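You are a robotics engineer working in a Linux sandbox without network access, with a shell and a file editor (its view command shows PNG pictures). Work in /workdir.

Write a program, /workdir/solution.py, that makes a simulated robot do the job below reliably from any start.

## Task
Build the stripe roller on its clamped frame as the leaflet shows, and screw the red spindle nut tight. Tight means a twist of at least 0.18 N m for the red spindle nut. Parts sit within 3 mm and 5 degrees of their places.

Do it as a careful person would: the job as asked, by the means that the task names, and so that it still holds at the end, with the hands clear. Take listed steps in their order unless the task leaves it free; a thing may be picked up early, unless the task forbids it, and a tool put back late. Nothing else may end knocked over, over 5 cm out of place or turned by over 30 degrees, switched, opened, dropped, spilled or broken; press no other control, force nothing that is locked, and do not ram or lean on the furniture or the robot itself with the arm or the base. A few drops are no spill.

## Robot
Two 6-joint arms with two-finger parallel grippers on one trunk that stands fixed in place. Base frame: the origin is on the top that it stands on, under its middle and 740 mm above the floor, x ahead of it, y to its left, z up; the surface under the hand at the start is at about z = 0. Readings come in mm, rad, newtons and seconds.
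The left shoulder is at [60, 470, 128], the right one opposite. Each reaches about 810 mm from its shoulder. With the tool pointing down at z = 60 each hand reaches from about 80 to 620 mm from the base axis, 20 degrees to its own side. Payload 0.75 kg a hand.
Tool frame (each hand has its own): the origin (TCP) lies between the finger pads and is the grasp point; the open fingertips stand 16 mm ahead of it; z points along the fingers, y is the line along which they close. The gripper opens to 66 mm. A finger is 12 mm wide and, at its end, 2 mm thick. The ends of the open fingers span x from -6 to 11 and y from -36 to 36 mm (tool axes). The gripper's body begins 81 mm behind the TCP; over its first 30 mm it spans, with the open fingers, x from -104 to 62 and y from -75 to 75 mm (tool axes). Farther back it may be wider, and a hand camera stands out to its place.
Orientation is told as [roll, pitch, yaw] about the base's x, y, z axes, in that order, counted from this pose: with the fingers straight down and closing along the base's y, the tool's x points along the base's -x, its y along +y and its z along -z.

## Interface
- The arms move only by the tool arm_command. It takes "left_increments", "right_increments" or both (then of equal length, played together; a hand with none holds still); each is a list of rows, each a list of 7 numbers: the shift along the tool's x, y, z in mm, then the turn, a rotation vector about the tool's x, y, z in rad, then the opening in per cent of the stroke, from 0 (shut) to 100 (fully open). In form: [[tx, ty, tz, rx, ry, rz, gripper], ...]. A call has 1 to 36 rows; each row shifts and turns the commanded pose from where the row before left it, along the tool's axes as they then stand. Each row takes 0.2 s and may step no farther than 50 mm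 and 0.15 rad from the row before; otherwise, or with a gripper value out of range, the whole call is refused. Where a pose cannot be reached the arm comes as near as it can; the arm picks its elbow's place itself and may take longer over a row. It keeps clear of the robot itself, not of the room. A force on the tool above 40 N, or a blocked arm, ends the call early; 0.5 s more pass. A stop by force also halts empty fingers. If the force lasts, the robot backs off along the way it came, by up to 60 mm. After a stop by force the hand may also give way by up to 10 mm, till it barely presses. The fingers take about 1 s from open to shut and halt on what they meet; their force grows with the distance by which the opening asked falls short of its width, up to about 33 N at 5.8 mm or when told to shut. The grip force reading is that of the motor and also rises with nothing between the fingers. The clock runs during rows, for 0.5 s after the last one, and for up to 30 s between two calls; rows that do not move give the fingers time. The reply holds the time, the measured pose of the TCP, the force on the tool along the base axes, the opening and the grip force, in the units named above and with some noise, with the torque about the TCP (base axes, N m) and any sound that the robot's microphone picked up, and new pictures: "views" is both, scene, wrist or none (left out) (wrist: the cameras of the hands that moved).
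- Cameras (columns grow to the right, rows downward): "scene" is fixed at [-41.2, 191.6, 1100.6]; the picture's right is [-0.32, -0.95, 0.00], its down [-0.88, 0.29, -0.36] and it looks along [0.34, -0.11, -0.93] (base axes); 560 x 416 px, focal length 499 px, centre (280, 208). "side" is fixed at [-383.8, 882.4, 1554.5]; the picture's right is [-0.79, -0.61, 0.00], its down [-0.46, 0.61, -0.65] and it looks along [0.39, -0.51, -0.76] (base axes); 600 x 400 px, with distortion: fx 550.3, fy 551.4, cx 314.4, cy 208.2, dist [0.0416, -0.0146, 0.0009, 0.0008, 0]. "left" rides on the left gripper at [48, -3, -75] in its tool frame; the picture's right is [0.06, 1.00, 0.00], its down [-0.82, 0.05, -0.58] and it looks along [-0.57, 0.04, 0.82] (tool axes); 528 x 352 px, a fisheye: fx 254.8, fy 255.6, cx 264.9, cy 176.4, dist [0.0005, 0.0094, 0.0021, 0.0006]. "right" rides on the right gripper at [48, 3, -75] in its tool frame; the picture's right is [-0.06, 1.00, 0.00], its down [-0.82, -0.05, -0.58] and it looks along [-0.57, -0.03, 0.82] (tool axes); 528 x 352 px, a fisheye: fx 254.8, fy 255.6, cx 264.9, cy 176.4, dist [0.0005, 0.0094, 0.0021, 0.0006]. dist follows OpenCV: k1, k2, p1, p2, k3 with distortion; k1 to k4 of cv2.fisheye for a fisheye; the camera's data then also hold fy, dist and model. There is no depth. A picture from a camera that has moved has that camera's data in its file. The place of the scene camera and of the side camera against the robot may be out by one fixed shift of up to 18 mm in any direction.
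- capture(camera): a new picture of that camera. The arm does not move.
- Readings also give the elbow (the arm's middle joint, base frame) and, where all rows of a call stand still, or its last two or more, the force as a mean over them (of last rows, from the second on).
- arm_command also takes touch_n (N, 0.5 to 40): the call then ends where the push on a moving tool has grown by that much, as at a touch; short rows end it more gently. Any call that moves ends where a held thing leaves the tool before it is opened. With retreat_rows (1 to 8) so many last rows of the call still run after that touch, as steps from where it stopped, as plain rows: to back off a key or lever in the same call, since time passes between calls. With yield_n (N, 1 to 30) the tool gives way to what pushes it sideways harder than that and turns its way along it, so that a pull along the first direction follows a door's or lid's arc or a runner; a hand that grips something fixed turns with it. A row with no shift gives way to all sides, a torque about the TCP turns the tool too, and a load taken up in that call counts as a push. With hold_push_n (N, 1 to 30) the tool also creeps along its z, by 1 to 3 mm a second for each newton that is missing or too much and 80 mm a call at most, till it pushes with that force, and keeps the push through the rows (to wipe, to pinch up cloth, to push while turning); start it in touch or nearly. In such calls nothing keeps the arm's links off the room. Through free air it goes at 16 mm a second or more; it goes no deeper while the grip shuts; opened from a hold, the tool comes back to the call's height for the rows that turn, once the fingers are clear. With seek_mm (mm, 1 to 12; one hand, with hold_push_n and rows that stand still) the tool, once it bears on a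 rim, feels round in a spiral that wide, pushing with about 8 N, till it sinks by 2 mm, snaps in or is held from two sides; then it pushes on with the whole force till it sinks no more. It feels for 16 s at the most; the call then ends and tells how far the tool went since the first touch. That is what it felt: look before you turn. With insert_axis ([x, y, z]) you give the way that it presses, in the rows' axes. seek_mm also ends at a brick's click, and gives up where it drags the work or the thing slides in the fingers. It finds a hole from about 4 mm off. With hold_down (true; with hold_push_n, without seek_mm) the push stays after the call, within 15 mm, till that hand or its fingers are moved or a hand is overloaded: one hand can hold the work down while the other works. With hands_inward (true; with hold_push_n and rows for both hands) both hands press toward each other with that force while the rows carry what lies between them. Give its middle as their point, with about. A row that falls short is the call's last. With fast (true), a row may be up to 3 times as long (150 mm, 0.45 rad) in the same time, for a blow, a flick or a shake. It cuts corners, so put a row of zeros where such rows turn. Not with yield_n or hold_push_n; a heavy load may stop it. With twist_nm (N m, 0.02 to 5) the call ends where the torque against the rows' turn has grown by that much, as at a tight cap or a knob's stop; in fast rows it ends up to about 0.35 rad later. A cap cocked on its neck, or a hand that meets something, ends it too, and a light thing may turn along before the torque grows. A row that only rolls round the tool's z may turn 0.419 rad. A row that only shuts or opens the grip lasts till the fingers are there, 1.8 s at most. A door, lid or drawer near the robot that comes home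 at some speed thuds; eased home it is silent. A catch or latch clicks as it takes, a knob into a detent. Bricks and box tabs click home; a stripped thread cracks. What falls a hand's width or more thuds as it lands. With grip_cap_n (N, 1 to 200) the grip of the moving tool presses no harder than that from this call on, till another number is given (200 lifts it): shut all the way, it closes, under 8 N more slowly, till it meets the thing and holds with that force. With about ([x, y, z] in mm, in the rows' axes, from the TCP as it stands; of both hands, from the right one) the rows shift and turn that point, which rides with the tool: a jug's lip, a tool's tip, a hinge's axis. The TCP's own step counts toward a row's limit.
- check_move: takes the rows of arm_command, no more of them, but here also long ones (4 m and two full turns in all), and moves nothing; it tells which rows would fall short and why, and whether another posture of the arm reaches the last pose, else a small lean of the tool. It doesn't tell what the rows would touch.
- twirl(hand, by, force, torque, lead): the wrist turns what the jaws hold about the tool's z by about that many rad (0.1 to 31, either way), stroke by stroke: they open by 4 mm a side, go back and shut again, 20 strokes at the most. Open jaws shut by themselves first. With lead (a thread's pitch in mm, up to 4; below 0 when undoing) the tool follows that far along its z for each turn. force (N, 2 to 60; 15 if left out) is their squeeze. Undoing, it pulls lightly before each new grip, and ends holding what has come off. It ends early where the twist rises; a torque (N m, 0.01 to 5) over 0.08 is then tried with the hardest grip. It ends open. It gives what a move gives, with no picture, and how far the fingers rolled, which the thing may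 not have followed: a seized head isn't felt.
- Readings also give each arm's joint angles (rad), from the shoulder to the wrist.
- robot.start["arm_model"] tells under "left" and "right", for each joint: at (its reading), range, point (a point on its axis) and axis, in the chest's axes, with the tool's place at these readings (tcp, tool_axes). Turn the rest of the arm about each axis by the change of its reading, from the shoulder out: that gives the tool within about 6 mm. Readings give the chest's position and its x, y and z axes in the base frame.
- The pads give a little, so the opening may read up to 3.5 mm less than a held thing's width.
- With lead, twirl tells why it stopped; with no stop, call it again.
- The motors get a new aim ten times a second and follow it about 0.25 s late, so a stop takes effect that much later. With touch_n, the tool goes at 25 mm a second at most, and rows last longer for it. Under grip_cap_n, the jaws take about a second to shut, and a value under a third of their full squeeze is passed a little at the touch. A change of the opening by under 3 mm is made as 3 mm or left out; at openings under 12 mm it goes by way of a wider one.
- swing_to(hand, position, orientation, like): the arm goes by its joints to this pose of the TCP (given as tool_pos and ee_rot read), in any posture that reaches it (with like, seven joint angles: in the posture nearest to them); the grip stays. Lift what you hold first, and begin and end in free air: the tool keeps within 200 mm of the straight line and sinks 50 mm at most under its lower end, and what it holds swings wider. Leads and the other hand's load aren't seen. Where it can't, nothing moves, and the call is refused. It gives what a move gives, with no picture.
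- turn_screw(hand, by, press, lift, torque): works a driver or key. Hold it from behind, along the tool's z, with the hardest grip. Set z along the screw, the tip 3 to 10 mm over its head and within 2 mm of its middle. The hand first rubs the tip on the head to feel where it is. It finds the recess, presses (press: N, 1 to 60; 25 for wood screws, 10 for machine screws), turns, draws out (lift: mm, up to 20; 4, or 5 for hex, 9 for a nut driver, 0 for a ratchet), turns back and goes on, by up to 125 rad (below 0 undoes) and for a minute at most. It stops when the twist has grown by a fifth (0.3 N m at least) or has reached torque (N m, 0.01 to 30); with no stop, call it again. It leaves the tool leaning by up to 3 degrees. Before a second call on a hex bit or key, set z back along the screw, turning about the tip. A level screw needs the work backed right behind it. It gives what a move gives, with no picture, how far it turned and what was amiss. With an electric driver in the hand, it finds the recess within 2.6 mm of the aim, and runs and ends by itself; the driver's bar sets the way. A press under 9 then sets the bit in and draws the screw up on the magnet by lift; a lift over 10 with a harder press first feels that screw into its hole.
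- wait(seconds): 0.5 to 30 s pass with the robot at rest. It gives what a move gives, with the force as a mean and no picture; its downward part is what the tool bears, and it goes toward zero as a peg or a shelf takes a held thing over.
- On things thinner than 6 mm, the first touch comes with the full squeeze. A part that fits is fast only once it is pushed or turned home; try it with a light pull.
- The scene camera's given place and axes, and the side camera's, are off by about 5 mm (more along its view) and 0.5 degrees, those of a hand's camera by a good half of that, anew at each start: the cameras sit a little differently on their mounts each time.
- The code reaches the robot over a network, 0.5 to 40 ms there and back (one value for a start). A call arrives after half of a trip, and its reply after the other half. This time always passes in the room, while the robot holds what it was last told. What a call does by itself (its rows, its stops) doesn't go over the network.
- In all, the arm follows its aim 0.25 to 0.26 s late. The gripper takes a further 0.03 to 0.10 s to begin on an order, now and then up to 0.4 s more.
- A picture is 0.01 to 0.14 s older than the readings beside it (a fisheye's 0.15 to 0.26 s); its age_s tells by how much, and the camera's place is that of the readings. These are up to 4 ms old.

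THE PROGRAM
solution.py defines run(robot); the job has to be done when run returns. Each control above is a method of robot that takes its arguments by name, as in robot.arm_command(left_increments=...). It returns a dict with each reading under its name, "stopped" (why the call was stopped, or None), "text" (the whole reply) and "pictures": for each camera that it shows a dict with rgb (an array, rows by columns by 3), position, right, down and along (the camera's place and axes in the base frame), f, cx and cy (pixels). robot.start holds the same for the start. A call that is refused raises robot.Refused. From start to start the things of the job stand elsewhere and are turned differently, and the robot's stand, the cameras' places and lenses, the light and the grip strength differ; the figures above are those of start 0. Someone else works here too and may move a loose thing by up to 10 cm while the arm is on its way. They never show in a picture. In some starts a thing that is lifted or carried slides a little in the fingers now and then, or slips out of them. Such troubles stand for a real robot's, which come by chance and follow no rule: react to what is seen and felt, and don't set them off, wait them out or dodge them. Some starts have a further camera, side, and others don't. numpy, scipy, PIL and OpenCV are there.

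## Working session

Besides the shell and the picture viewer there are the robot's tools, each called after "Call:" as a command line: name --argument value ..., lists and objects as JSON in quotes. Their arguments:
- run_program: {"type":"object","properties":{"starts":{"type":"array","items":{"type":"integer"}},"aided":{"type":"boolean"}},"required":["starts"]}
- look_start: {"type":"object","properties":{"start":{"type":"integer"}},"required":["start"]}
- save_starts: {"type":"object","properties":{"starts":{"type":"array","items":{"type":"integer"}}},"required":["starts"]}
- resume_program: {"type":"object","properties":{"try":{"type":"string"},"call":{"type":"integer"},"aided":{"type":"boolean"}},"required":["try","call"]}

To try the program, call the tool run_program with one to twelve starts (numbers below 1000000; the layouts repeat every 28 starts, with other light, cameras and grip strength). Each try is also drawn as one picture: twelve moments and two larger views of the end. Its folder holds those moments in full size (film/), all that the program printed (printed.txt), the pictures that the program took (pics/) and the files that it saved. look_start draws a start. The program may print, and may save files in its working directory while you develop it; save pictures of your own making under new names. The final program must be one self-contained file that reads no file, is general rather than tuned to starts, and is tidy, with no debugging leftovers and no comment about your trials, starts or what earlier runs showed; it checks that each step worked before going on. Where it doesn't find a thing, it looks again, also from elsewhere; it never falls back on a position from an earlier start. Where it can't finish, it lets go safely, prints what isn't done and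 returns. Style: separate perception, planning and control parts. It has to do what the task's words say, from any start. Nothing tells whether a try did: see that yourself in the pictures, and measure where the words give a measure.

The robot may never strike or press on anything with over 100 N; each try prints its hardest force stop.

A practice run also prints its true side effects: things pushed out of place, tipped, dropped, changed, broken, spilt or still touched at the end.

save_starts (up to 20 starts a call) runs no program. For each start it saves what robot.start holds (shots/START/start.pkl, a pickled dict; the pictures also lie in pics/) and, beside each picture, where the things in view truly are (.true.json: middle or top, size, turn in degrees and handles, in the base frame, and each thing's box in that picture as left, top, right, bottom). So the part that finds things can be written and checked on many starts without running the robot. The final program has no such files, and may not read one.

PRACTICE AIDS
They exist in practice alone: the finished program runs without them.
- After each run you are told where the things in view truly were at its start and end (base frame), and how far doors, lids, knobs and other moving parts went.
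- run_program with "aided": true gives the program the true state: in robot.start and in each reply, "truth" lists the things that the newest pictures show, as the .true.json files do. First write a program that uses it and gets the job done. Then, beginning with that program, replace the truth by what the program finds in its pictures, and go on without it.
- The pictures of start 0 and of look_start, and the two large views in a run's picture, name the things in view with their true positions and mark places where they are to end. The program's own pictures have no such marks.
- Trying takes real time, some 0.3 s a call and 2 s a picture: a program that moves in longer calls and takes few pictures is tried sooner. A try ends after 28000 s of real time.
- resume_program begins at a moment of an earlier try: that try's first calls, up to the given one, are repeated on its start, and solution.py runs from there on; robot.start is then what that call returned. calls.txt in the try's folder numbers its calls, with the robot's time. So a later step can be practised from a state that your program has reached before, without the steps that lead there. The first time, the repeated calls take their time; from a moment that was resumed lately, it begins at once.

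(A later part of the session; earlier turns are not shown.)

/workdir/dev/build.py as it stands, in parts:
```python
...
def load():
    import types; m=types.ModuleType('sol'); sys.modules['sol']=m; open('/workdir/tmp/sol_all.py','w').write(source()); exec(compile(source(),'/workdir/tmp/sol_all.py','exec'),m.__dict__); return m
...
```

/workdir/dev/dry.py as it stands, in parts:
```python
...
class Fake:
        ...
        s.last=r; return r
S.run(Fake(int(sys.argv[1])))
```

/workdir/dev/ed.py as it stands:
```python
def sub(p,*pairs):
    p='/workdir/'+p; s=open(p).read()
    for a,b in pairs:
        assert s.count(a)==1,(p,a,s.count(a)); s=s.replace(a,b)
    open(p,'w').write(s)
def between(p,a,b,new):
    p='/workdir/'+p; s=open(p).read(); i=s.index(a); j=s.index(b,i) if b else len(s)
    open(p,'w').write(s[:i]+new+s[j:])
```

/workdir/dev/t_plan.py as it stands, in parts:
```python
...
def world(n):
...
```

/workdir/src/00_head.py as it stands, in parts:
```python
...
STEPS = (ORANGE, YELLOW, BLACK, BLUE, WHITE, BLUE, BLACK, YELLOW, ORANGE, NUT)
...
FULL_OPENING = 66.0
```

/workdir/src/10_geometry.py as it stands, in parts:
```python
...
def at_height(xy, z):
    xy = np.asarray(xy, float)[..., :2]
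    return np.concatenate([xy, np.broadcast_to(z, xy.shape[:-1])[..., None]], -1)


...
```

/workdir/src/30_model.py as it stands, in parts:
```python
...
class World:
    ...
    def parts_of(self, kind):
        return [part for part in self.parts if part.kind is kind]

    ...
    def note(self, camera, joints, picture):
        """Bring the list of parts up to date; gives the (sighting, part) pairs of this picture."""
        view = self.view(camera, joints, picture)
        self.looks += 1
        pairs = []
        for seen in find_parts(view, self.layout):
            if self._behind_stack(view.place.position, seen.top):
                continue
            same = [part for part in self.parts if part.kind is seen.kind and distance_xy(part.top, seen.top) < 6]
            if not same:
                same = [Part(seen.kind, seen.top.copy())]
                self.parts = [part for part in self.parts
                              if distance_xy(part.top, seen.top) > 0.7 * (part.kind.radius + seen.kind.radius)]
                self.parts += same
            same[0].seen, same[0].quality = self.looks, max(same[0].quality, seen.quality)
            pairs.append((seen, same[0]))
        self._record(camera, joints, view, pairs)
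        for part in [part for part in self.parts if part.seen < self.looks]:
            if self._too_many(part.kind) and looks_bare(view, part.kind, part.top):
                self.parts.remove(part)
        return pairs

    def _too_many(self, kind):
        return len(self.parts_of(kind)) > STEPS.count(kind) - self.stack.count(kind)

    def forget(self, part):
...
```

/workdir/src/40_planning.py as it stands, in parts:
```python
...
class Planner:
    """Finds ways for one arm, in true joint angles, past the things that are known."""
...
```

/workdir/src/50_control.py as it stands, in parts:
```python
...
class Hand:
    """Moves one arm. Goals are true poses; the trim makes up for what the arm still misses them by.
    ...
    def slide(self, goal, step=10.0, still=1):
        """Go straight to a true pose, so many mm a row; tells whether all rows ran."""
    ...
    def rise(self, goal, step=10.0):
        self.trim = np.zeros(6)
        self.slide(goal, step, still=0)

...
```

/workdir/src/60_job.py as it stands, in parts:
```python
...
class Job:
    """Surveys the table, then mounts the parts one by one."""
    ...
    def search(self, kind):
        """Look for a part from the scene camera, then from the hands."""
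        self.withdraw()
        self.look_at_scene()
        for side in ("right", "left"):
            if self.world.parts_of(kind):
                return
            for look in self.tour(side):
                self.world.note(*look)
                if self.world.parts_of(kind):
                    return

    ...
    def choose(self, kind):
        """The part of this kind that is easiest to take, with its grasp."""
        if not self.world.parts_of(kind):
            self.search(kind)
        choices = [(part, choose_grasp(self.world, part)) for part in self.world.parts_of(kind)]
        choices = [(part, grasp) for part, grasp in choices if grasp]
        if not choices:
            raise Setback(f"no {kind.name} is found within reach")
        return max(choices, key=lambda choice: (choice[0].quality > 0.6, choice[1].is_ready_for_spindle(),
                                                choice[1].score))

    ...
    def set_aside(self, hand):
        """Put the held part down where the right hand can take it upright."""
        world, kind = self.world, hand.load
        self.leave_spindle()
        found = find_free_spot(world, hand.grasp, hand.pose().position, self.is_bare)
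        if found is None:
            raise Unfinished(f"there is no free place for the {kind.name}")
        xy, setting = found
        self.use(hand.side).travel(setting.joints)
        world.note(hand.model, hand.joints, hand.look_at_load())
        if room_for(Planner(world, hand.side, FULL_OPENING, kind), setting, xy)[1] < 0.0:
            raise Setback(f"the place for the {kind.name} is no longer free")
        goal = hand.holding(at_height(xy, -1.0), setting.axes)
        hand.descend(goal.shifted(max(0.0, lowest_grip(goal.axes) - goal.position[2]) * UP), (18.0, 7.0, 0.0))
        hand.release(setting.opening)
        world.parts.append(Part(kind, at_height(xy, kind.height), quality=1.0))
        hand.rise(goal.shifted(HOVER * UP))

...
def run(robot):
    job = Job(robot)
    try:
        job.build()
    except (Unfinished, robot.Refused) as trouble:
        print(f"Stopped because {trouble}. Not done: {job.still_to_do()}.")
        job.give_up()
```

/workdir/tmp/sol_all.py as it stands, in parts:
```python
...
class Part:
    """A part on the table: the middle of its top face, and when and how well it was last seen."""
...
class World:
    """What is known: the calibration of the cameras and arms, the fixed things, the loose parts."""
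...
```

```bash
cd /workdir; python3 - <<'E'
import sys; sys.path.insert(0,'dev')
from ed import *
sub('src/60_job.py',("Planner(world, hand.side, FULL_OPENING, kind), setting","Planner(world, hand.side, setting.opening, kind), setting"),
("""        if not self.world.parts_of(kind):
            self.search(kind)
""","""        if self.world.surplus(kind) < 0:
            self.search(kind)
"""),
("""            if self.world.parts_of(kind):
                return
            for look""","""            if self.world.surplus(kind) >= 0:
                return
            for look"""),
("""                if self.world.parts_of(kind):
                    return""","""                if self.world.surplus(kind) >= 0:
                    return"""))
sub('src/30_model.py',("if self._too_many(part.kind) and","if self.surplus(part.kind) > 0 and"),
("""    def _too_many(self, kind):
        return len(self.parts_of(kind)) > STEPS.count(kind) - self.stack.count(kind)
""","""    def surplus(self, kind):
        \"\"\"How many more parts of this kind are noted than are still to be mounted.\"\"\"
        return len(self.parts_of(kind)) + self.stack.count(kind) - STEPS.count(kind)
"""))
sub('src/50_control.py',("""        self.trim = np.zeros(6)
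        self.slide(goal, step, still=0)""","""        self.trim *= [0.6, 0.6, 0.0, 0.6, 0.6, 0.6]
        self.slide(goal, step, still=0)"""))
E
python3 dev/build.py dev/wrap.py; timeout 550 python3 dev/dry.py 0 2>&1 | tail -8 | cut -c1-300
```

```text
Trying again: the orange end disc is not where it was
Trying again: the orange end disc is not where it was
Trying again: the orange end disc is not where it was
Trying again: the orange end disc is not where it was
Trying again: the orange end disc is not where it was
Trying again: the orange end disc is not where it was
yellow ring, mount the short black spacer, mount the narrow blue ring, mount the long white spacer, mount the narrow blue ring, mount the short black spacer, mount the wide yellow ring, mount the orange end disc, mount the red spindle nut, screw the nut tight.
real 66 cpu 67
```

```bash
cd /workdir; python3 - <<'E'
s=open('dev/dry.py').read().replace("S.run(Fake(int(sys.argv[1])))","""import random
random.seed(int(sys.argv[2])); P=float(sys.argv[3]); note0=S.World.note
import json
T=[t for t in json.load(open(f'/workdir/shots/{sys.argv[1]}/pics/000_scene.true.json'))['things']]
def note(w,c,j,p):
    if not w.looks: w.parts=[S.Part(k,S.at_height(t['centre'],k.height),quality=1) for t in T for k in S.KINDS if k.name==t['name']]
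    w.looks+=1
    for k in S.KINDS:
        if w.surplus(k)<0 and c is w.scene and not any(h.load is k for h in J[0].hands.values()): w.parts.append(S.Part(k,S.at_height([200,-50],k.height),quality=1))
    return [(p,p) for p in w.parts]
J=[]; i0=S.Job.__init__
def init(s,r): i0(s,r); J.append(s)
S.Job.__init__=init
S.World.note=note; S.World.note_roughly=lambda *a:0; S.World.calibrate=lambda *a:0
S.fit_standing=lambda v,k,g:(g,1); S.find_spindle=lambda v,g:g; S.find_held=lambda v,k,e:(e,1)
S.find_on_spindle=lambda v,k,xy,h:(h[0]+(20 if random.random()<3*P else 0),1. if J[0].brought or k is S.NUT else 0)
S.Hand.grips=lambda s,k:random.random()>P
rt=S.Hand.roll_to
def roll_to(s,roll,step,**o):
    r=rt(s,roll,step,**o); return r and not ('twist_nm' in o and random.random()<.3)
S.Hand.roll_to=roll_to; r0=S.Hand.roll
def roll(s,a,*x,**o):
    r=r0(s,a,*x,**o)
    if abs(a)<.1: s.twist=.5
    return r
S.Hand.roll=roll; S.Hand.miss=lambda s:np.zeros(6)
f=Fake(int(sys.argv[1])); S.run(f); print('t',f.last['t'])""")
open('dev/dry2.py','w').write(s)
E
(timeout 550 python3 dev/dry2.py 0 1 0 2>&1 | tail -8 | cut -c1-700 & mkdir -p tmp/b; sleep 1; timeout 550 python3 dev/dry2.py 1 2 0.02 2>&1 | tail -18 | cut -c1-700; wait)
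```

```text
orange[443.  83.]q1.00 yellow[324. -26.]q1.00 black[ 157. -175.]q1.00 blue[ 421. -287.]q1.00 white[ 420. -115.]q1.00 blue[ 315. -496.]q1.00 black[215. -87.]q1.00 yellow[129. -41.]q1.00 orange[ 241. -388.]q1.00 red[ 154. -359.]q1.00
[0. 0. 0.] [0. 0. 0.] trim [0. 0. 0.] z 136.0
CRASH 0, angle / count]] * count, still=1, **options) |            ~~~~~~~~~~^^^^^^^^^^^^^^^^^^^^^^^^^^^^^^^^^^^^^^^^^^^^^^^^^^^^^^^^^^^^^^ |   File "/workdir/solution.py", line 1336, in _play |     reply = self.robot.arm_command(**{f"{self.side}_increments": rows[first:first + MOST_ROWS]}, **options) |   File "/workdir/solution.py", line 1890, in call |     r = getattr(s.r, name)(**kw) |   File "/workdir/dev/dry2.py", line 18, in arm_command |     assert np.linalg.norm(row[:3])<=50 and np.linalg.norm(row[3:6])<=.15 and 0<=row[6]<=100,row |            ^^^^^^^^^^^^^^^^^^^^^^^^^^^^^^^^^^^^^^^^^^^^^^^^^^^^^^^^^^^^^^^^^^^^^^^^^^^^^^^^ | AssertionError: [0.0, 0.0, 0.0, 0.0, 0.0, -0.39271936483614

real 37 cpu 36
t 395.19999999999965
orange[443.  83.]q1.00 yellow[324. -26.]q1.00 black[ 157. -175.]q1.00 blue[ 421. -287.]q1.00 white[ 420. -115.]q1.00 blue[ 315. -496.]q1.00 black[215. -87.]q1.00 yellow[129. -41.]q1.00 orange[ 241. -388.]q1.00 red[ 154. -359.]q1.00
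Trying again: the short black spacer doesn't go over the spindle's tip
CRASH  0, angle / count]] * count, still=1, **options) |            ~~~~~~~~~~^^^^^^^^^^^^^^^^^^^^^^^^^^^^^^^^^^^^^^^^^^^^^^^^^^^^^^^^^^^^^^ |   File "/workdir/solution.py", line 1336, in _play |     reply = self.robot.arm_command(**{f"{self.side}_increments": rows[first:first + MOST_ROWS]}, **options) |   File "/workdir/solution.py", line 1890, in call |     r = getattr(s.r, name)(**kw) |   File "/workdir/dev/dry2.py", line 18, in arm_command |     assert np.linalg.norm(row[:3])<=50 and np.linalg.norm(row[3:6])<=.15 and 0<=row[6]<=100,row |            ^^^^^^^^^^^^^^^^^^^^^^^^^^^^^^^^^^^^^^^^^^^^^^^^^^^^^^^^^^^^^^^^^^^^^^^^^^^^^^^^ | AssertionError: [0.0, 0.0, 0.0, 0.0, 0.0, -0.3927455852887

real 51 cpu 51
t 459.59999999999985
```

```bash
cd /workdir; sed -i 's/np.linalg.norm(row\[3:6\])<=.15 and/(np.linalg.norm(row[3:6])<=.15 or (not any(row[:5]) and abs(row[5])<.419)) and/; s#os.chdir(.*#os.makedirs("/workdir/tmp/d"+sys.argv[1],exist_ok=True); os.chdir("/workdir/tmp/d"+sys.argv[1])#' dev/dry2.py
(timeout 550 python3 dev/dry2.py 0 1 0 2>&1 | tail -8 | cut -c1-700 & timeout 550 python3 dev/dry2.py 1 5 0.03 2>&1 | tail -18 | cut -c1-700; wait)
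```

```text
orange[443.  83.]q1.00 yellow[324. -26.]q1.00 black[ 157. -175.]q1.00 blue[ 421. -287.]q1.00 white[ 420. -115.]q1.00 blue[ 315. -496.]q1.00 black[215. -87.]q1.00 yellow[129. -41.]q1.00 orange[ 241. -388.]q1.00 red[ 154. -359.]q1.00
Trying again: the orange end disc slipped out of the fingers
Trying again: the wide yellow ring slipped out of the fingers
Trying again: the short black spacer slipped out of the fingers
Trying again: the long white spacer is not in its place
Trying again: the long white spacer is not in its place
Trying again: the long white spacer slipped out of the fingers
Trying again: the narrow blue ring slipped out of the fingers
    wind_nut wound 0.50 idle 0.00
    run_nut_down wound in 7 strokes
real 40 cpu 40
t 528.0999999999992
orange[384. 147.]q1.00 yellow[ 428. -276.]q1.00 black[ 202. -114.]q1.00 blue[428. -29.]q1.00 white[212. -18.]q1.00 blue[ 434. -179.]q1.00 black[293. -45.]q1.00 yellow[264. 147.]q1.00 orange[ 192. -232.]q1.00 red[ 94. -46.]q1.00
Trying again: the short black spacer doesn't go over the spindle's tip
    wind_nut wound 0.50 idle 0.00
    run_nut_down wound in 5 strokes
real 54 cpu 54
t 527.4999999999997
```

Call:
run_program --starts '[1,3,4,5,10,11,16,21,23,24,26,27]' --aided false

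```text
start 1: the program ran to its end; ended at 643 s after 342 calls; force stops 0; side effects: none; picture: runs/015_start1/film.png
truly, at the start (base frame, mm): orange end disc middle [443.0, 83.0, 5.0], turned -62.0 degrees; wide yellow ring middle [324.0, -26.0, 13.0], turned -7.0 degrees; short black spacer middle [157.0, -175.0, 5.0], turned 20.0 degrees; narrow blue ring middle [421.0, -287.0, 7.0], turned 138.0 degrees; long white spacer middle [420.0, -115.0, 10.0], turned -80.0 degrees; narrow blue ring middle [315.0, -496.0, 7.0], turned 51.0 degrees; short black spacer middle [215.0, -87.0, 5.0], turned -118.0 degrees; wide yellow ring middle [129.0, -41.0, 13.0], turned -93.0 degrees; orange end disc middle [241.0, -388.0, 5.0], turned -106.0 degrees; red spindle nut middle [154.0, -359.0, 8.0], turned 33.0 degrees; stencil frame middle [313.0, 460.0, 22.0], turned -90.0 degrees; blue clamp bar middle [227.0, 460.0, 6.0], turned -90.0 degrees; blank stencil middle [432.0, 460.0, 8.0], turned -89.0 degrees; stripe roller leaflet middle [591.0, -245.0, 133.0], turned -92.0 degrees; letter stencil middle [435.0, 529.0, 8.0], turned -92.0 degrees; letter stencil middle [435.0, 391.0, 8.0], turned -88.0 degrees
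truly, at the end (base frame, mm): orange end disc middle [325.0, -175.0, 175.0], turned -66.0 degrees; wide yellow ring middle [325.0, -175.0, 65.0], turned -19.0 degrees; short black spacer middle [325.0, -175.0, 139.0], turned -6.0 degrees; narrow blue ring middle [325.0, -175.0, 127.0], turned 139.0 degrees; long white spacer middle [325.0, -175.0, 111.0], turned -76.0 degrees; narrow blue ring middle [325.0, -175.0, 94.0], turned 104.0 degrees; short black spacer middle [325.0, -175.0, 83.0], turned -143.0 degrees; wide yellow ring middle [325.0, -175.0, 157.0], turned -126.0 degrees; orange end disc middle [325.0, -175.0, 47.0], turned 82.0 degrees; red spindle nut middle [325.0, -175.0, 188.0], turned -94.0 degrees; stencil frame middle [313.0, 460.0, 22.0], turned -90.0 degrees; blue clamp bar middle [227.0, 460.0, 6.0], turned -90.0 degrees; blank stencil middle [432.0, 460.0, 8.0], turned -89.0 degrees; letter stencil middle [435.0, 529.0, 8.0], turned -92.0 degrees; letter stencil middle [435.0, 391.0, 8.0], turned -88.0 degrees; letter stencil middle [432.0, 598.0, 8.0], turned -88.0 degrees
Trying again: the orange end disc is not where it was
    wind_nut wound 0.31 idle 0.03
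    run_nut_down wound in 8 strokes
real 1048 cpu 92

start 3: the program ran to its end; ended at 712 s after 375 calls; force stops 0; side effects: none; picture: runs/015_start3/film.png
truly, at the start (base frame, mm): orange end disc middle [279.0, 27.0, 5.0], turned -88.0 degrees; wide yellow ring middle [323.0, -48.0, 13.0], turned -110.0 degrees; short black spacer middle [130.0, -351.0, 5.0], turned 168.0 degrees; narrow blue ring middle [199.0, -116.0, 7.0], turned -89.0 degrees; long white spacer middle [403.0, -276.0, 10.0], turned 177.0 degrees; narrow blue ring middle [210.0, -344.0, 7.0], turned 164.0 degrees; short black spacer middle [122.0, -28.0, 5.0], turned 59.0 degrees; wide yellow ring middle [460.0, 20.0, 13.0], turned -2.0 degrees; orange end disc middle [328.0, -441.0, 5.0], turned 40.0 degrees; red spindle nut middle [229.0, -428.0, 8.0], turned 135.0 degrees; stencil frame middle [313.0, 460.0, 22.0], turned -90.0 degrees; blue clamp bar middle [227.0, 460.0, 6.0], turned -90.0 degrees; stripe roller leaflet middle [567.0, -271.0, 133.0], turned -99.0 degrees; blank stencil middle [432.0, 460.0, 8.0], turned -89.0 degrees; letter stencil middle [435.0, 529.0, 8.0], turned -92.0 degrees; letter stencil middle [435.0, 391.0, 8.0], turned -88.0 degrees
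truly, at the end (base frame, mm): orange end disc middle [325.0, -175.0, 47.0], turned -116.0 degrees; wide yellow ring middle [325.0, -175.0, 65.0], turned -120.0 degrees; short black spacer middle [326.0, -175.0, 139.0], turned 154.0 degrees; narrow blue ring middle [325.0, -175.0, 94.0], turned -110.0 degrees; long white spacer middle [325.0, -175.0, 111.0], turned -166.0 degrees; narrow blue ring middle [325.0, -175.0, 127.0], turned 171.0 degrees; short black spacer middle [325.0, -175.0, 83.0], turned 36.0 degrees; wide yellow ring middle [326.0, -175.0, 157.0], turned -5.0 degrees; orange end disc middle [325.0, -175.0, 175.0], turned 132.0 degrees; red spindle nut middle [325.0, -175.0, 188.0], turned 39.0 degrees; stencil frame middle [313.0, 460.0, 22.0], turned -90.0 degrees; blue clamp bar middle [227.0, 460.0, 6.0], turned -90.0 degrees; blank stencil middle [432.0, 460.0, 8.0], turned -89.0 degrees; letter stencil middle [435.0, 529.0, 8.0], turned -92.0 degrees; letter stencil middle [435.0, 391.0, 8.0], turned -88.0 degrees; letter stencil middle [432.0, 598.0, 8.0], turned -88.0 degrees
    wind_nut wound 0.39 idle 0.05
    run_nut_down wound in 8 strokes
real 1145 cpu 128

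start 4: the program ran to its end; ended at 576 s after 311 calls; force stops 0; side effects: none; picture: runs/015_start4/film.png
truly, at the start (base frame, mm): orange end disc middle [53.0, -83.0, 5.0], turned -177.0 degrees; wide yellow ring middle [328.0, -17.0, 13.0], turned -84.0 degrees; short black spacer middle [112.0, -309.0, 5.0], turned -41.0 degrees; narrow blue ring middle [384.0, 83.0, 7.0], turned 20.0 degrees; long white spacer middle [391.0, -179.0, 10.0], turned 151.0 degrees; narrow blue ring middle [200.0, -181.0, 7.0], turned -178.0 degrees; short black spacer middle [158.0, 147.0, 5.0], turned 90.0 degrees; wide yellow ring middle [363.0, -280.0, 13.0], turned 96.0 degrees; orange end disc middle [214.0, -417.0, 5.0], turned 176.0 degrees; red spindle nut middle [66.0, 48.0, 8.0], turned 1.0 degrees; stencil frame middle [263.0, 510.0, 22.0], turned -90.0 degrees; blank stencil middle [382.0, 510.0, 8.0], turned -89.0 degrees; letter stencil middle [385.0, 441.0, 8.0], turned -88.0 degrees; blue clamp bar middle [177.0, 510.0, 6.0], turned -90.0 degrees; letter stencil middle [382.0, 372.0, 8.0], turned -92.0 degrees; letter stencil middle [385.0, 579.0, 8.0], turned -92.0 degrees
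truly, at the end (base frame, mm): orange end disc middle [53.0, -83.0, 5.0], turned -177.0 degrees; wide yellow ring middle [275.0, -125.0, 65.0], turned -88.0 degrees; short black spacer middle [275.0, -125.0, 139.0], turned -54.0 degrees; narrow blue ring middle [275.0, -125.0, 127.0], turned 33.0 degrees; long white spacer middle [275.0, -124.0, 111.0], turned 162.0 degrees; narrow blue ring middle [275.0, -125.0, 94.0], turned 179.0 degrees; short black spacer middle [275.0, -125.0, 83.0], turned 76.0 degrees; wide yellow ring middle [275.0, -125.0, 157.0], turned -178.0 degrees; orange end disc middle [275.0, -125.0, 47.0], turned -133.0 degrees; red spindle nut middle [66.0, 48.0, 8.0], turned 1.0 degrees; stencil frame middle [263.0, 510.0, 22.0], turned -90.0 degrees; letter stencil middle [385.0, 441.0, 8.0], turned -88.0 degrees; blank stencil middle [382.0, 510.0, 8.0], turned -89.0 degrees; blue clamp bar middle [177.0, 510.0, 6.0], turned -90.0 degrees; letter stencil middle [382.0, 372.0, 8.0], turned -92.0 degrees; letter stencil middle [385.0, 579.0, 8.0], turned -92.0 degrees
Trying again: the fingers missed the orange end disc
Trying again: the fingers missed the orange end disc
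Trying again: the fingers missed the orange end disc
Trying again: the fingers missed the orange end disc
Trying again: the fingers missed the orange end disc
Trying again: the fingers missed the orange end disc
Trying again: the fingers missed the orange end disc
Trying again: the fingers missed the orange end disc
Stopped because the fingers missed the orange end disc. Not done: mount the orange end disc, mount the red spindle nut, screw the nut tight.
real 942 cpu 110

start 5: the program ran to its end; ended at 724 s after 369 calls; force stops 0; side effects: none; picture: runs/015_start5/film.png
truly, at the start (base frame, mm): orange end disc middle [153.0, 68.0, 5.0], turned 51.0 degrees; wide yellow ring middle [433.0, -311.0, 13.0], turned -93.0 degrees; short black spacer middle [235.0, -166.0, 5.0], turned 135.0 degrees; narrow blue ring middle [357.0, 56.0, 7.0], turned -21.0 degrees; long white spacer middle [469.0, 40.0, 10.0], turned 80.0 degrees; narrow blue ring middle [455.0, -227.0, 7.0], turned 142.0 degrees; short black spacer middle [106.0, -113.0, 5.0], turned -53.0 degrees; wide yellow ring middle [412.0, -54.0, 13.0], turned 98.0 degrees; orange end disc middle [105.0, -194.0, 5.0], turned -134.0 degrees; red spindle nut middle [379.0, -174.0, 8.0], turned -74.0 degrees; stencil frame middle [313.0, 460.0, 22.0], turned -90.0 degrees; blue clamp bar middle [227.0, 460.0, 6.0], turned -90.0 degrees; blank stencil middle [432.0, 460.0, 8.0], turned -89.0 degrees; letter stencil middle [435.0, 529.0, 8.0], turned -92.0 degrees; stripe roller leaflet middle [610.0, -214.0, 133.0], turned -90.0 degrees; letter stencil middle [435.0, 391.0, 8.0], turned -88.0 degrees
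truly, at the end (base frame, mm): orange end disc middle [325.0, -175.0, 175.0], turned 8.0 degrees; wide yellow ring middle [325.0, -175.0, 157.0], turned -87.0 degrees; short black spacer middle [325.0, -175.0, 139.0], turned 43.0 degrees; narrow blue ring middle [325.0, -175.0, 127.0], turned -55.0 degrees; long white spacer middle [325.0, -175.0, 111.0], turned 27.0 degrees; narrow blue ring middle [326.0, -175.0, 94.0], turned 49.0 degrees; short black spacer middle [325.0, -175.0, 83.0], turned -82.0 degrees; wide yellow ring middle [325.0, -175.0, 65.0], turned 97.0 degrees; orange end disc middle [325.0, -175.0, 47.0], turned -164.0 degrees; red spindle nut middle [325.0, -175.0, 188.0], turned 95.0 degrees; stencil frame middle [313.0, 460.0, 22.0], turned -90.0 degrees; blue clamp bar middle [227.0, 460.0, 6.0], turned -90.0 degrees; blank stencil middle [432.0, 460.0, 8.0], turned -89.0 degrees; letter stencil middle [435.0, 529.0, 8.0], turned -92.0 degrees; letter stencil middle [435.0, 391.0, 8.0], turned -88.0 degrees; letter stencil middle [432.0, 598.0, 8.0], turned -88.0 degrees
Trying again: the orange end disc is not where it was
Trying again: the fingers missed the long white spacer
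    wind_nut wound 0.38 idle 0.04
    run_nut_down wound in 8 strokes
real 1109 cpu 113

start 10: the program ran to its end; ended at 677 s after 352 calls; force stops 0; side effects: none; picture: runs/015_start10/film.png
truly, at the start (base frame, mm): orange end disc middle [109.0, -318.0, 5.0], turned 134.0 degrees; wide yellow ring middle [315.0, 23.0, 13.0], turned 4.0 degrees; short black spacer middle [216.0, -269.0, 5.0], turned -23.0 degrees; narrow blue ring middle [381.0, -92.0, 7.0], turned 10.0 degrees; long white spacer middle [320.0, 107.0, 10.0], turned 59.0 degrees; narrow blue ring middle [332.0, -431.0, 7.0], turned 62.0 degrees; short black spacer middle [143.0, -214.0, 5.0], turned 91.0 degrees; wide yellow ring middle [254.0, -58.0, 13.0], turned -94.0 degrees; orange end disc middle [421.0, -189.0, 5.0], turned 168.0 degrees; red spindle nut middle [188.0, -18.0, 8.0], turned 165.0 degrees; stencil frame middle [313.0, 460.0, 22.0], turned -90.0 degrees; blue clamp bar middle [227.0, 460.0, 6.0], turned -90.0 degrees; blank stencil middle [432.0, 460.0, 8.0], turned -89.0 degrees; letter stencil middle [435.0, 529.0, 8.0], turned -92.0 degrees; letter stencil middle [435.0, 391.0, 8.0], turned -88.0 degrees; letter stencil middle [432.0, 598.0, 8.0], turned -88.0 degrees
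truly, at the end (base frame, mm): orange end disc middle [325.0, -175.0, 175.0], turned 112.0 degrees; wide yellow ring middle [325.0, -175.0, 65.0], turned -2.0 degrees; short black spacer middle [325.0, -175.0, 139.0], turned -96.0 degrees; narrow blue ring middle [325.0, -175.0, 94.0], turned 29.0 degrees; long white spacer middle [325.0, -175.0, 111.0], turned 1.0 degrees; narrow blue ring middle [325.0, -175.0, 127.0], turned 161.0 degrees; short black spacer middle [325.0, -174.0, 83.0], turned 62.0 degrees; wide yellow ring middle [325.0, -175.0, 157.0], turned -111.0 degrees; orange end disc middle [325.0, -175.0, 47.0], turned 180.0 degrees; red spindle nut middle [325.0, -175.0, 188.0], turned -17.0 degrees; stencil frame middle [313.0, 460.0, 22.0], turned -90.0 degrees; blue clamp bar middle [227.0, 460.0, 6.0], turned -90.0 degrees; blank stencil middle [432.0, 460.0, 8.0], turned -89.0 degrees; letter stencil middle [435.0, 529.0, 8.0], turned -92.0 degrees; letter stencil middle [435.0, 391.0, 8.0], turned -88.0 degrees; letter stencil middle [432.0, 598.0, 8.0], turned -88.0 degrees
Trying again: the orange end disc is not where it was
    wind_nut wound 0.30 idle 0.05
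    run_nut_down wound in 8 strokes
real 1094 cpu 108

start 11: the program ran to its end; ended at 662 s after 334 calls; force stops 8, the hardest at 45 N; side effects: none; picture: runs/015_start11/film.png
truly, at the start (base frame, mm): orange end disc middle [203.0, 33.0, 5.0], turned 169.0 degrees; wide yellow ring middle [347.0, -46.0, 13.0], turned 54.0 degrees; short black spacer middle [353.0, -274.0, 5.0], turned 35.0 degrees; narrow blue ring middle [172.0, -84.0, 7.0], turned -40.0 degrees; long white spacer middle [67.0, -157.0, 10.0], turned 152.0 degrees; narrow blue ring middle [154.0, -334.0, 7.0], turned 21.0 degrees; short black spacer middle [296.0, 179.0, 5.0], turned 92.0 degrees; wide yellow ring middle [339.0, -143.0, 13.0], turned 161.0 degrees; orange end disc middle [313.0, -431.0, 5.0], turned 70.0 degrees; red spindle nut middle [228.0, -360.0, 8.0], turned -122.0 degrees; stencil frame middle [263.0, 510.0, 22.0], turned -90.0 degrees; letter stencil middle [385.0, 441.0, 8.0], turned -88.0 degrees; blank stencil middle [382.0, 510.0, 8.0], turned -89.0 degrees; blue clamp bar middle [177.0, 510.0, 6.0], turned -90.0 degrees; letter stencil middle [382.0, 372.0, 8.0], turned -92.0 degrees; letter stencil middle [385.0, 579.0, 8.0], turned -92.0 degrees
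truly, at the end (base frame, mm): orange end disc middle [275.0, -125.0, 47.0], turned 157.0 degrees; wide yellow ring middle [275.0, -125.0, 65.0], turned 54.0 degrees; short black spacer middle [276.0, -125.0, 138.0], turned 79.0 degrees; narrow blue ring middle [275.0, -125.0, 94.0], turned -75.0 degrees; long white spacer middle [275.0, -124.0, 111.0], turned 122.0 degrees; narrow blue ring middle [275.0, -125.0, 127.0], turned 18.0 degrees; short black spacer middle [275.0, -125.0, 83.0], turned 82.0 degrees; wide yellow ring middle [275.0, -125.0, 156.0], turned 170.0 degrees; orange end disc middle [275.0, -125.0, 174.0], turned 139.0 degrees; red spindle nut middle [230.0, -360.0, 8.0], turned -122.0 degrees; stencil frame middle [263.0, 510.0, 22.0], turned -90.0 degrees; letter stencil middle [385.0, 441.0, 8.0], turned -88.0 degrees; blank stencil middle [382.0, 510.0, 8.0], turned -89.0 degrees; letter stencil middle [382.0, 372.0, 8.0], turned -92.0 degrees; blue clamp bar middle [177.0, 510.0, 6.0], turned -90.0 degrees; letter stencil middle [385.0, 579.0, 8.0], turned -92.0 degrees
Trying again: the fingers missed the red spindle nut
Trying again: the fingers missed the red spindle nut
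Trying again: the fingers missed the red spindle nut
Trying again: the fingers missed the red spindle nut
Trying again: the fingers missed the red spindle nut
Trying again: the fingers missed the red spindle nut
Trying again: the fingers missed the red spindle nut
Trying again: the fingers missed the red spindle nut
Stopped because the fingers missed the red spindle nut. Not done: mount the red spindle nut, screw the nut tight.
real 1104 cpu 166

start 16: the program ran to its end; ended at 737 s after 379 calls; force stops 0; side effects: none; picture: runs/015_start16/film.png
truly, at the start (base frame, mm): orange end disc middle [285.0, 108.0, 5.0], turned 158.0 degrees; wide yellow ring middle [287.0, 18.0, 13.0], turned 74.0 degrees; short black spacer middle [375.0, -52.0, 5.0], turned 9.0 degrees; narrow blue ring middle [92.0, -44.0, 7.0], turned -97.0 degrees; long white spacer middle [349.0, -171.0, 10.0], turned 168.0 degrees; narrow blue ring middle [148.0, 132.0, 7.0], turned -77.0 degrees; short black spacer middle [428.0, -16.0, 5.0], turned -104.0 degrees; wide yellow ring middle [399.0, -253.0, 13.0], turned -150.0 degrees; orange end disc middle [81.0, -319.0, 5.0], turned 177.0 degrees; red spindle nut middle [409.0, -158.0, 8.0], turned -153.0 degrees; stencil frame middle [263.0, 510.0, 22.0], turned -90.0 degrees; letter stencil middle [385.0, 441.0, 8.0], turned -88.0 degrees; blank stencil middle [382.0, 510.0, 8.0], turned -89.0 degrees; blue clamp bar middle [177.0, 510.0, 6.0], turned -90.0 degrees; letter stencil middle [382.0, 372.0, 8.0], turned -92.0 degrees; letter stencil middle [385.0, 579.0, 8.0], turned -92.0 degrees
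truly, at the end (base frame, mm): orange end disc middle [275.0, -125.0, 47.0], turned 126.0 degrees; wide yellow ring middle [275.0, -125.0, 65.0], turned 70.0 degrees; short black spacer middle [275.0, -125.0, 83.0], turned 10.0 degrees; narrow blue ring middle [275.0, -125.0, 94.0], turned -66.0 degrees; long white spacer middle [275.0, -125.0, 111.0], turned 151.0 degrees; narrow blue ring middle [275.0, -125.0, 127.0], turned -105.0 degrees; short black spacer middle [275.0, -125.0, 139.0], turned -178.0 degrees; wide yellow ring middle [275.0, -125.0, 157.0], turned -156.0 degrees; orange end disc middle [275.0, -125.0, 175.0], turned 155.0 degrees; red spindle nut middle [275.0, -125.0, 188.0], turned 18.0 degrees; stencil frame middle [263.0, 510.0, 22.0], turned -90.0 degrees; blank stencil middle [382.0, 510.0, 8.0], turned -89.0 degrees; letter stencil middle [385.0, 441.0, 8.0], turned -88.0 degrees; blue clamp bar middle [177.0, 510.0, 6.0], turned -90.0 degrees; letter stencil middle [382.0, 372.0, 8.0], turned -92.0 degrees; letter stencil middle [385.0, 579.0, 8.0], turned -92.0 degrees
Trying again: the narrow blue ring is not where it was
    wind_nut wound 0.48 idle 0.05
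    run_nut_down wound in 8 strokes
real 1167 cpu 120

start 21: the program ran to its end; ended at 688 s after 356 calls; force stops 0; side effects: none; picture: runs/015_start21/film.png
truly, at the start (base frame, mm): orange end disc middle [87.0, -35.0, 5.0], turned 55.0 degrees; wide yellow ring middle [453.0, -201.0, 13.0], turned -155.0 degrees; short black spacer middle [261.0, -407.0, 5.0], turned 80.0 degrees; narrow blue ring middle [212.0, -341.0, 7.0], turned 158.0 degrees; long white spacer middle [289.0, 35.0, 10.0], turned 91.0 degrees; narrow blue ring middle [242.0, -544.0, 7.0], turned 26.0 degrees; short black spacer middle [234.0, -274.0, 5.0], turned -81.0 degrees; wide yellow ring middle [472.0, 81.0, 13.0], turned 90.0 degrees; orange end disc middle [391.0, -511.0, 5.0], turned 42.0 degrees; red spindle nut middle [343.0, -434.0, 8.0], turned 127.0 degrees; stencil leaflet middle [609.0, 460.0, 133.0], turned -90.0 degrees; blank stencil middle [432.0, 460.0, 8.0], turned -89.0 degrees; stencil frame middle [313.0, 460.0, 22.0], turned -90.0 degrees; letter stencil middle [435.0, 529.0, 8.0], turned -92.0 degrees; letter stencil middle [435.0, 391.0, 8.0], turned -88.0 degrees; letter stencil middle [432.0, 598.0, 8.0], turned -88.0 degrees
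truly, at the end (base frame, mm): orange end disc middle [325.0, -175.0, 175.0], turned -67.0 degrees; wide yellow ring middle [325.0, -174.0, 65.0], turned 149.0 degrees; short black spacer middle [326.0, -175.0, 139.0], turned -124.0 degrees; narrow blue ring middle [325.0, -175.0, 94.0], turned 67.0 degrees; long white spacer middle [325.0, -175.0, 111.0], turned 24.0 degrees; narrow blue ring middle [325.0, -175.0, 127.0], turned -5.0 degrees; short black spacer middle [325.0, -175.0, 83.0], turned 75.0 degrees; wide yellow ring middle [326.0, -175.0, 157.0], turned -49.0 degrees; orange end disc middle [325.0, -175.0, 47.0], turned 47.0 degrees; red spindle nut middle [325.0, -175.0, 188.0], turned 30.0 degrees; stencil frame middle [313.0, 460.0, 22.0], turned -90.0 degrees; blue clamp bar middle [227.0, 460.0, 6.0], turned -90.0 degrees; blank stencil middle [432.0, 460.0, 8.0], turned -89.0 degrees; letter stencil middle [435.0, 529.0, 8.0], turned -92.0 degrees; letter stencil middle [435.0, 391.0, 8.0], turned -88.0 degrees; letter stencil middle [432.0, 322.0, 8.0], turned -92.0 degrees
Trying again: the fingers missed the wide yellow ring
Trying again: the fingers missed the orange end disc
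Trying again: the orange end disc is not where it was
    wind_nut wound 0.33 idle 0.04
    run_nut_down wound in 8 strokes
real 1094 cpu 98

start 23: the program ran to its end; ended at 587 s after 314 calls; force stops 0; side effects: none; picture: runs/015_start23/film.png
truly, at the start (base frame, mm): orange end disc middle [165.0, -283.0, 5.0], turned -33.0 degrees; wide yellow ring middle [357.0, -260.0, 13.0], turned -45.0 degrees; short black spacer middle [360.0, -429.0, 5.0], turned -155.0 degrees; narrow blue ring middle [275.0, -465.0, 7.0], turned -18.0 degrees; long white spacer middle [168.0, 92.0, 10.0], turned -14.0 degrees; narrow blue ring middle [132.0, -62.0, 7.0], turned 109.0 degrees; short black spacer middle [267.0, 10.0, 5.0], turned -67.0 degrees; wide yellow ring middle [340.0, -15.0, 13.0], turned 137.0 degrees; orange end disc middle [182.0, -190.0, 5.0], turned 24.0 degrees; red spindle nut middle [83.0, -333.0, 8.0], turned 112.0 degrees; stencil frame middle [263.0, 460.0, 22.0], turned -90.0 degrees; blank stencil middle [382.0, 460.0, 8.0], turned -89.0 degrees; letter stencil middle [385.0, 529.0, 8.0], turned -92.0 degrees; letter stencil middle [385.0, 391.0, 8.0], turned -88.0 degrees; blue clamp bar middle [177.0, 460.0, 6.0], turned -90.0 degrees; stencil leaflet middle [559.0, 460.0, 133.0], turned -90.0 degrees
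truly, at the end (base frame, mm): orange end disc middle [276.0, -175.0, 175.0], turned -100.0 degrees; wide yellow ring middle [276.0, -175.0, 157.0], turned -27.0 degrees; short black spacer middle [275.0, -175.0, 83.0], turned -111.0 degrees; narrow blue ring middle [275.0, -175.0, 127.0], turned 96.0 degrees; long white spacer middle [275.0, -175.0, 111.0], turned -39.0 degrees; narrow blue ring middle [275.0, -175.0, 94.0], turned 87.0 degrees; short black spacer middle [275.0, -175.0, 139.0], turned -78.0 degrees; wide yellow ring middle [276.0, -175.0, 65.0], turned 132.0 degrees; orange end disc middle [275.0, -175.0, 47.0], turned 24.0 degrees; red spindle nut middle [275.0, -175.0, 188.0], turned -70.0 degrees; stencil frame middle [263.0, 460.0, 22.0], turned -90.0 degrees; blank stencil middle [382.0, 460.0, 8.0], turned -89.0 degrees; letter stencil middle [385.0, 529.0, 8.0], turned -92.0 degrees; letter stencil middle [385.0, 391.0, 8.0], turned -88.0 degrees; blue clamp bar middle [177.0, 460.0, 6.0], turned -90.0 degrees; stencil leaflet middle [559.0, 460.0, 133.0], turned -90.0 degrees
    wind_nut wound 0.32 idle 0.05
    run_nut_down wound in 8 strokes
real 972 cpu 84

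start 24: the program ran to its end; ended at 815 s after 379 calls; force stops 0; side effects: none; picture: runs/015_start24/film.png
truly, at the start (base frame, mm): orange end disc middle [249.0, -153.0, 5.0], turned -159.0 degrees; wide yellow ring middle [324.0, 106.0, 13.0], turned -177.0 degrees; short black spacer middle [173.0, -186.0, 5.0], turned -113.0 degrees; narrow blue ring middle [215.0, 93.0, 7.0], turned 117.0 degrees; long white spacer middle [227.0, -4.0, 10.0], turned -83.0 degrees; narrow blue ring middle [102.0, -263.0, 7.0], turned 91.0 degrees; short black spacer middle [430.0, -179.0, 5.0], turned 96.0 degrees; wide yellow ring middle [507.0, 90.0, 13.0], turned 95.0 degrees; orange end disc middle [257.0, -308.0, 5.0], turned 125.0 degrees; red spindle nut middle [410.0, 45.0, 8.0], turned -70.0 degrees; stencil frame middle [313.0, 510.0, 22.0], turned -90.0 degrees; blue clamp bar middle [227.0, 510.0, 6.0], turned -90.0 degrees; blank stencil middle [432.0, 510.0, 8.0], turned -89.0 degrees; letter stencil middle [435.0, 441.0, 8.0], turned -88.0 degrees; letter stencil middle [432.0, 372.0, 8.0], turned -92.0 degrees; letter stencil middle [435.0, 579.0, 8.0], turned -92.0 degrees
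truly, at the end (base frame, mm): orange end disc middle [325.0, -124.0, 47.0], turned 70.0 degrees; wide yellow ring middle [325.0, -124.0, 65.0], turned 134.0 degrees; short black spacer middle [325.0, -124.0, 83.0], turned -144.0 degrees; narrow blue ring middle [325.0, -125.0, 94.0], turned -47.0 degrees; long white spacer middle [325.0, -125.0, 111.0], turned -101.0 degrees; narrow blue ring middle [325.0, -125.0, 127.0], turned 64.0 degrees; short black spacer middle [325.0, -125.0, 139.0], turned 81.0 degrees; wide yellow ring middle [325.0, -125.0, 157.0], turned 62.0 degrees; orange end disc middle [325.0, -125.0, 175.0], turned 127.0 degrees; red spindle nut middle [325.0, -125.0, 188.0], turned 74.0 degrees; stencil frame middle [313.0, 510.0, 22.0], turned -90.0 degrees; blue clamp bar middle [227.0, 510.0, 6.0], turned -90.0 degrees; blank stencil middle [432.0, 510.0, 8.0], turned -89.0 degrees; letter stencil middle [435.0, 441.0, 8.0], turned -88.0 degrees; letter stencil middle [432.0, 372.0, 8.0], turned -92.0 degrees; letter stencil middle [435.0, 579.0, 8.0], turned -92.0 degrees
    wind_nut wound 0.53 idle 0.05
    run_nut_down wound in 8 strokes
real 1276 cpu 155

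start 26: the program ran to its end; ended at 681 s after 355 calls; force stops 0; side effects: none; picture: runs/015_start26/film.png
truly, at the start (base frame, mm): orange end disc middle [311.0, -39.0, 5.0], turned -169.0 degrees; wide yellow ring middle [428.0, -67.0, 13.0], turned -41.0 degrees; short black spacer middle [435.0, -158.0, 5.0], turned 26.0 degrees; narrow blue ring middle [91.0, -328.0, 7.0], turned 38.0 degrees; long white spacer middle [436.0, 53.0, 10.0], turned -84.0 degrees; narrow blue ring middle [147.0, -232.0, 7.0], turned 75.0 degrees; short black spacer middle [134.0, -132.0, 5.0], turned -157.0 degrees; wide yellow ring middle [425.0, -321.0, 13.0], turned 137.0 degrees; orange end disc middle [327.0, -499.0, 5.0], turned 10.0 degrees; red spindle nut middle [226.0, -509.0, 8.0], turned 157.0 degrees; stencil frame middle [313.0, 410.0, 22.0], turned -90.0 degrees; blue clamp bar middle [227.0, 410.0, 6.0], turned -90.0 degrees; letter stencil middle [435.0, 479.0, 8.0], turned -92.0 degrees; blank stencil middle [432.0, 410.0, 8.0], turned -89.0 degrees; letter stencil middle [432.0, 548.0, 8.0], turned -88.0 degrees; stripe roller leaflet middle [598.0, -323.0, 133.0], turned -85.0 degrees
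truly, at the end (base frame, mm): orange end disc middle [326.0, -225.0, 47.0], turned -180.0 degrees; wide yellow ring middle [325.0, -225.0, 65.0], turned -45.0 degrees; short black spacer middle [325.0, -225.0, 139.0], turned -91.0 degrees; narrow blue ring middle [324.0, -225.0, 127.0], turned 2.0 degrees; long white spacer middle [325.0, -225.0, 111.0], turned -130.0 degrees; narrow blue ring middle [325.0, -225.0, 94.0], turned 51.0 degrees; short black spacer middle [325.0, -225.0, 83.0], turned 173.0 degrees; wide yellow ring middle [325.0, -225.0, 157.0], turned 127.0 degrees; orange end disc middle [325.0, -224.0, 175.0], turned 39.0 degrees; red spindle nut middle [325.0, -225.0, 188.0], turned 50.0 degrees; stencil frame middle [313.0, 410.0, 22.0], turned -90.0 degrees; blue clamp bar middle [227.0, 410.0, 6.0], turned -90.0 degrees; letter stencil middle [435.0, 479.0, 8.0], turned -92.0 degrees; blank stencil middle [432.0, 410.0, 8.0], turned -89.0 degrees; letter stencil middle [432.0, 548.0, 8.0], turned -88.0 degrees; letter stencil middle [435.0, 341.0, 8.0], turned -88.0 degrees
    wind_nut wound 0.32 idle 0.05
    run_nut_down wound in 8 strokes
real 1114 cpu 106

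start 27: the program ran to its end; ended at 693 s after 344 calls; force stops 0; side effects: none; picture: runs/015_start27/film.png
truly, at the start (base frame, mm): orange end disc middle [359.0, 153.0, 5.0], turned -119.0 degrees; wide yellow ring middle [331.0, -39.0, 13.0], turned 140.0 degrees; short black spacer middle [192.0, -182.0, 5.0], turned 73.0 degrees; narrow blue ring middle [379.0, -202.0, 7.0], turned -161.0 degrees; long white spacer middle [87.0, -91.0, 10.0], turned -87.0 degrees; narrow blue ring middle [260.0, -517.0, 7.0], turned -26.0 degrees; short black spacer middle [137.0, -46.0, 5.0], turned -170.0 degrees; wide yellow ring middle [377.0, 55.0, 13.0], turned -58.0 degrees; orange end disc middle [149.0, -327.0, 5.0], turned -40.0 degrees; red spindle nut middle [241.0, -3.0, 8.0], turned 89.0 degrees; stencil frame middle [263.0, 510.0, 22.0], turned -90.0 degrees; letter stencil middle [385.0, 441.0, 8.0], turned -88.0 degrees; blank stencil middle [382.0, 510.0, 8.0], turned -89.0 degrees; blue clamp bar middle [177.0, 510.0, 6.0], turned -90.0 degrees; letter stencil middle [382.0, 372.0, 8.0], turned -92.0 degrees; letter stencil middle [385.0, 579.0, 8.0], turned -92.0 degrees
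truly, at the end (base frame, mm): orange end disc middle [275.0, -125.0, 47.0], turned -167.0 degrees; wide yellow ring middle [275.0, -125.0, 65.0], turned 142.0 degrees; short black spacer middle [275.0, -125.0, 139.0], turned -63.0 degrees; narrow blue ring middle [275.0, -125.0, 94.0], turned -154.0 degrees; long white spacer middle [275.0, -125.0, 111.0], turned -113.0 degrees; narrow blue ring middle [275.0, -125.0, 127.0], turned -4.0 degrees; short black spacer middle [275.0, -124.0, 83.0], turned 162.0 degrees; wide yellow ring middle [275.0, -125.0, 157.0], turned -117.0 degrees; orange end disc middle [275.0, -125.0, 175.0], turned -40.0 degrees; red spindle nut middle [275.0, -125.0, 188.0], turned -77.0 degrees; stencil frame middle [263.0, 510.0, 22.0], turned -90.0 degrees; letter stencil middle [385.0, 441.0, 8.0], turned -88.0 degrees; blank stencil middle [382.0, 510.0, 8.0], turned -89.0 degrees; letter stencil middle [382.0, 372.0, 8.0], turned -92.0 degrees; stencil leaflet middle [559.0, 510.0, 133.0], turned -90.0 degrees; letter stencil middle [385.0, 303.0, 8.0], turned -89.0 degrees
Trying again: the wide yellow ring is not where it was
    wind_nut wound 0.38 idle 0.04
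    run_nut_down wound in 8 strokes
real 1113 cpu 105
```

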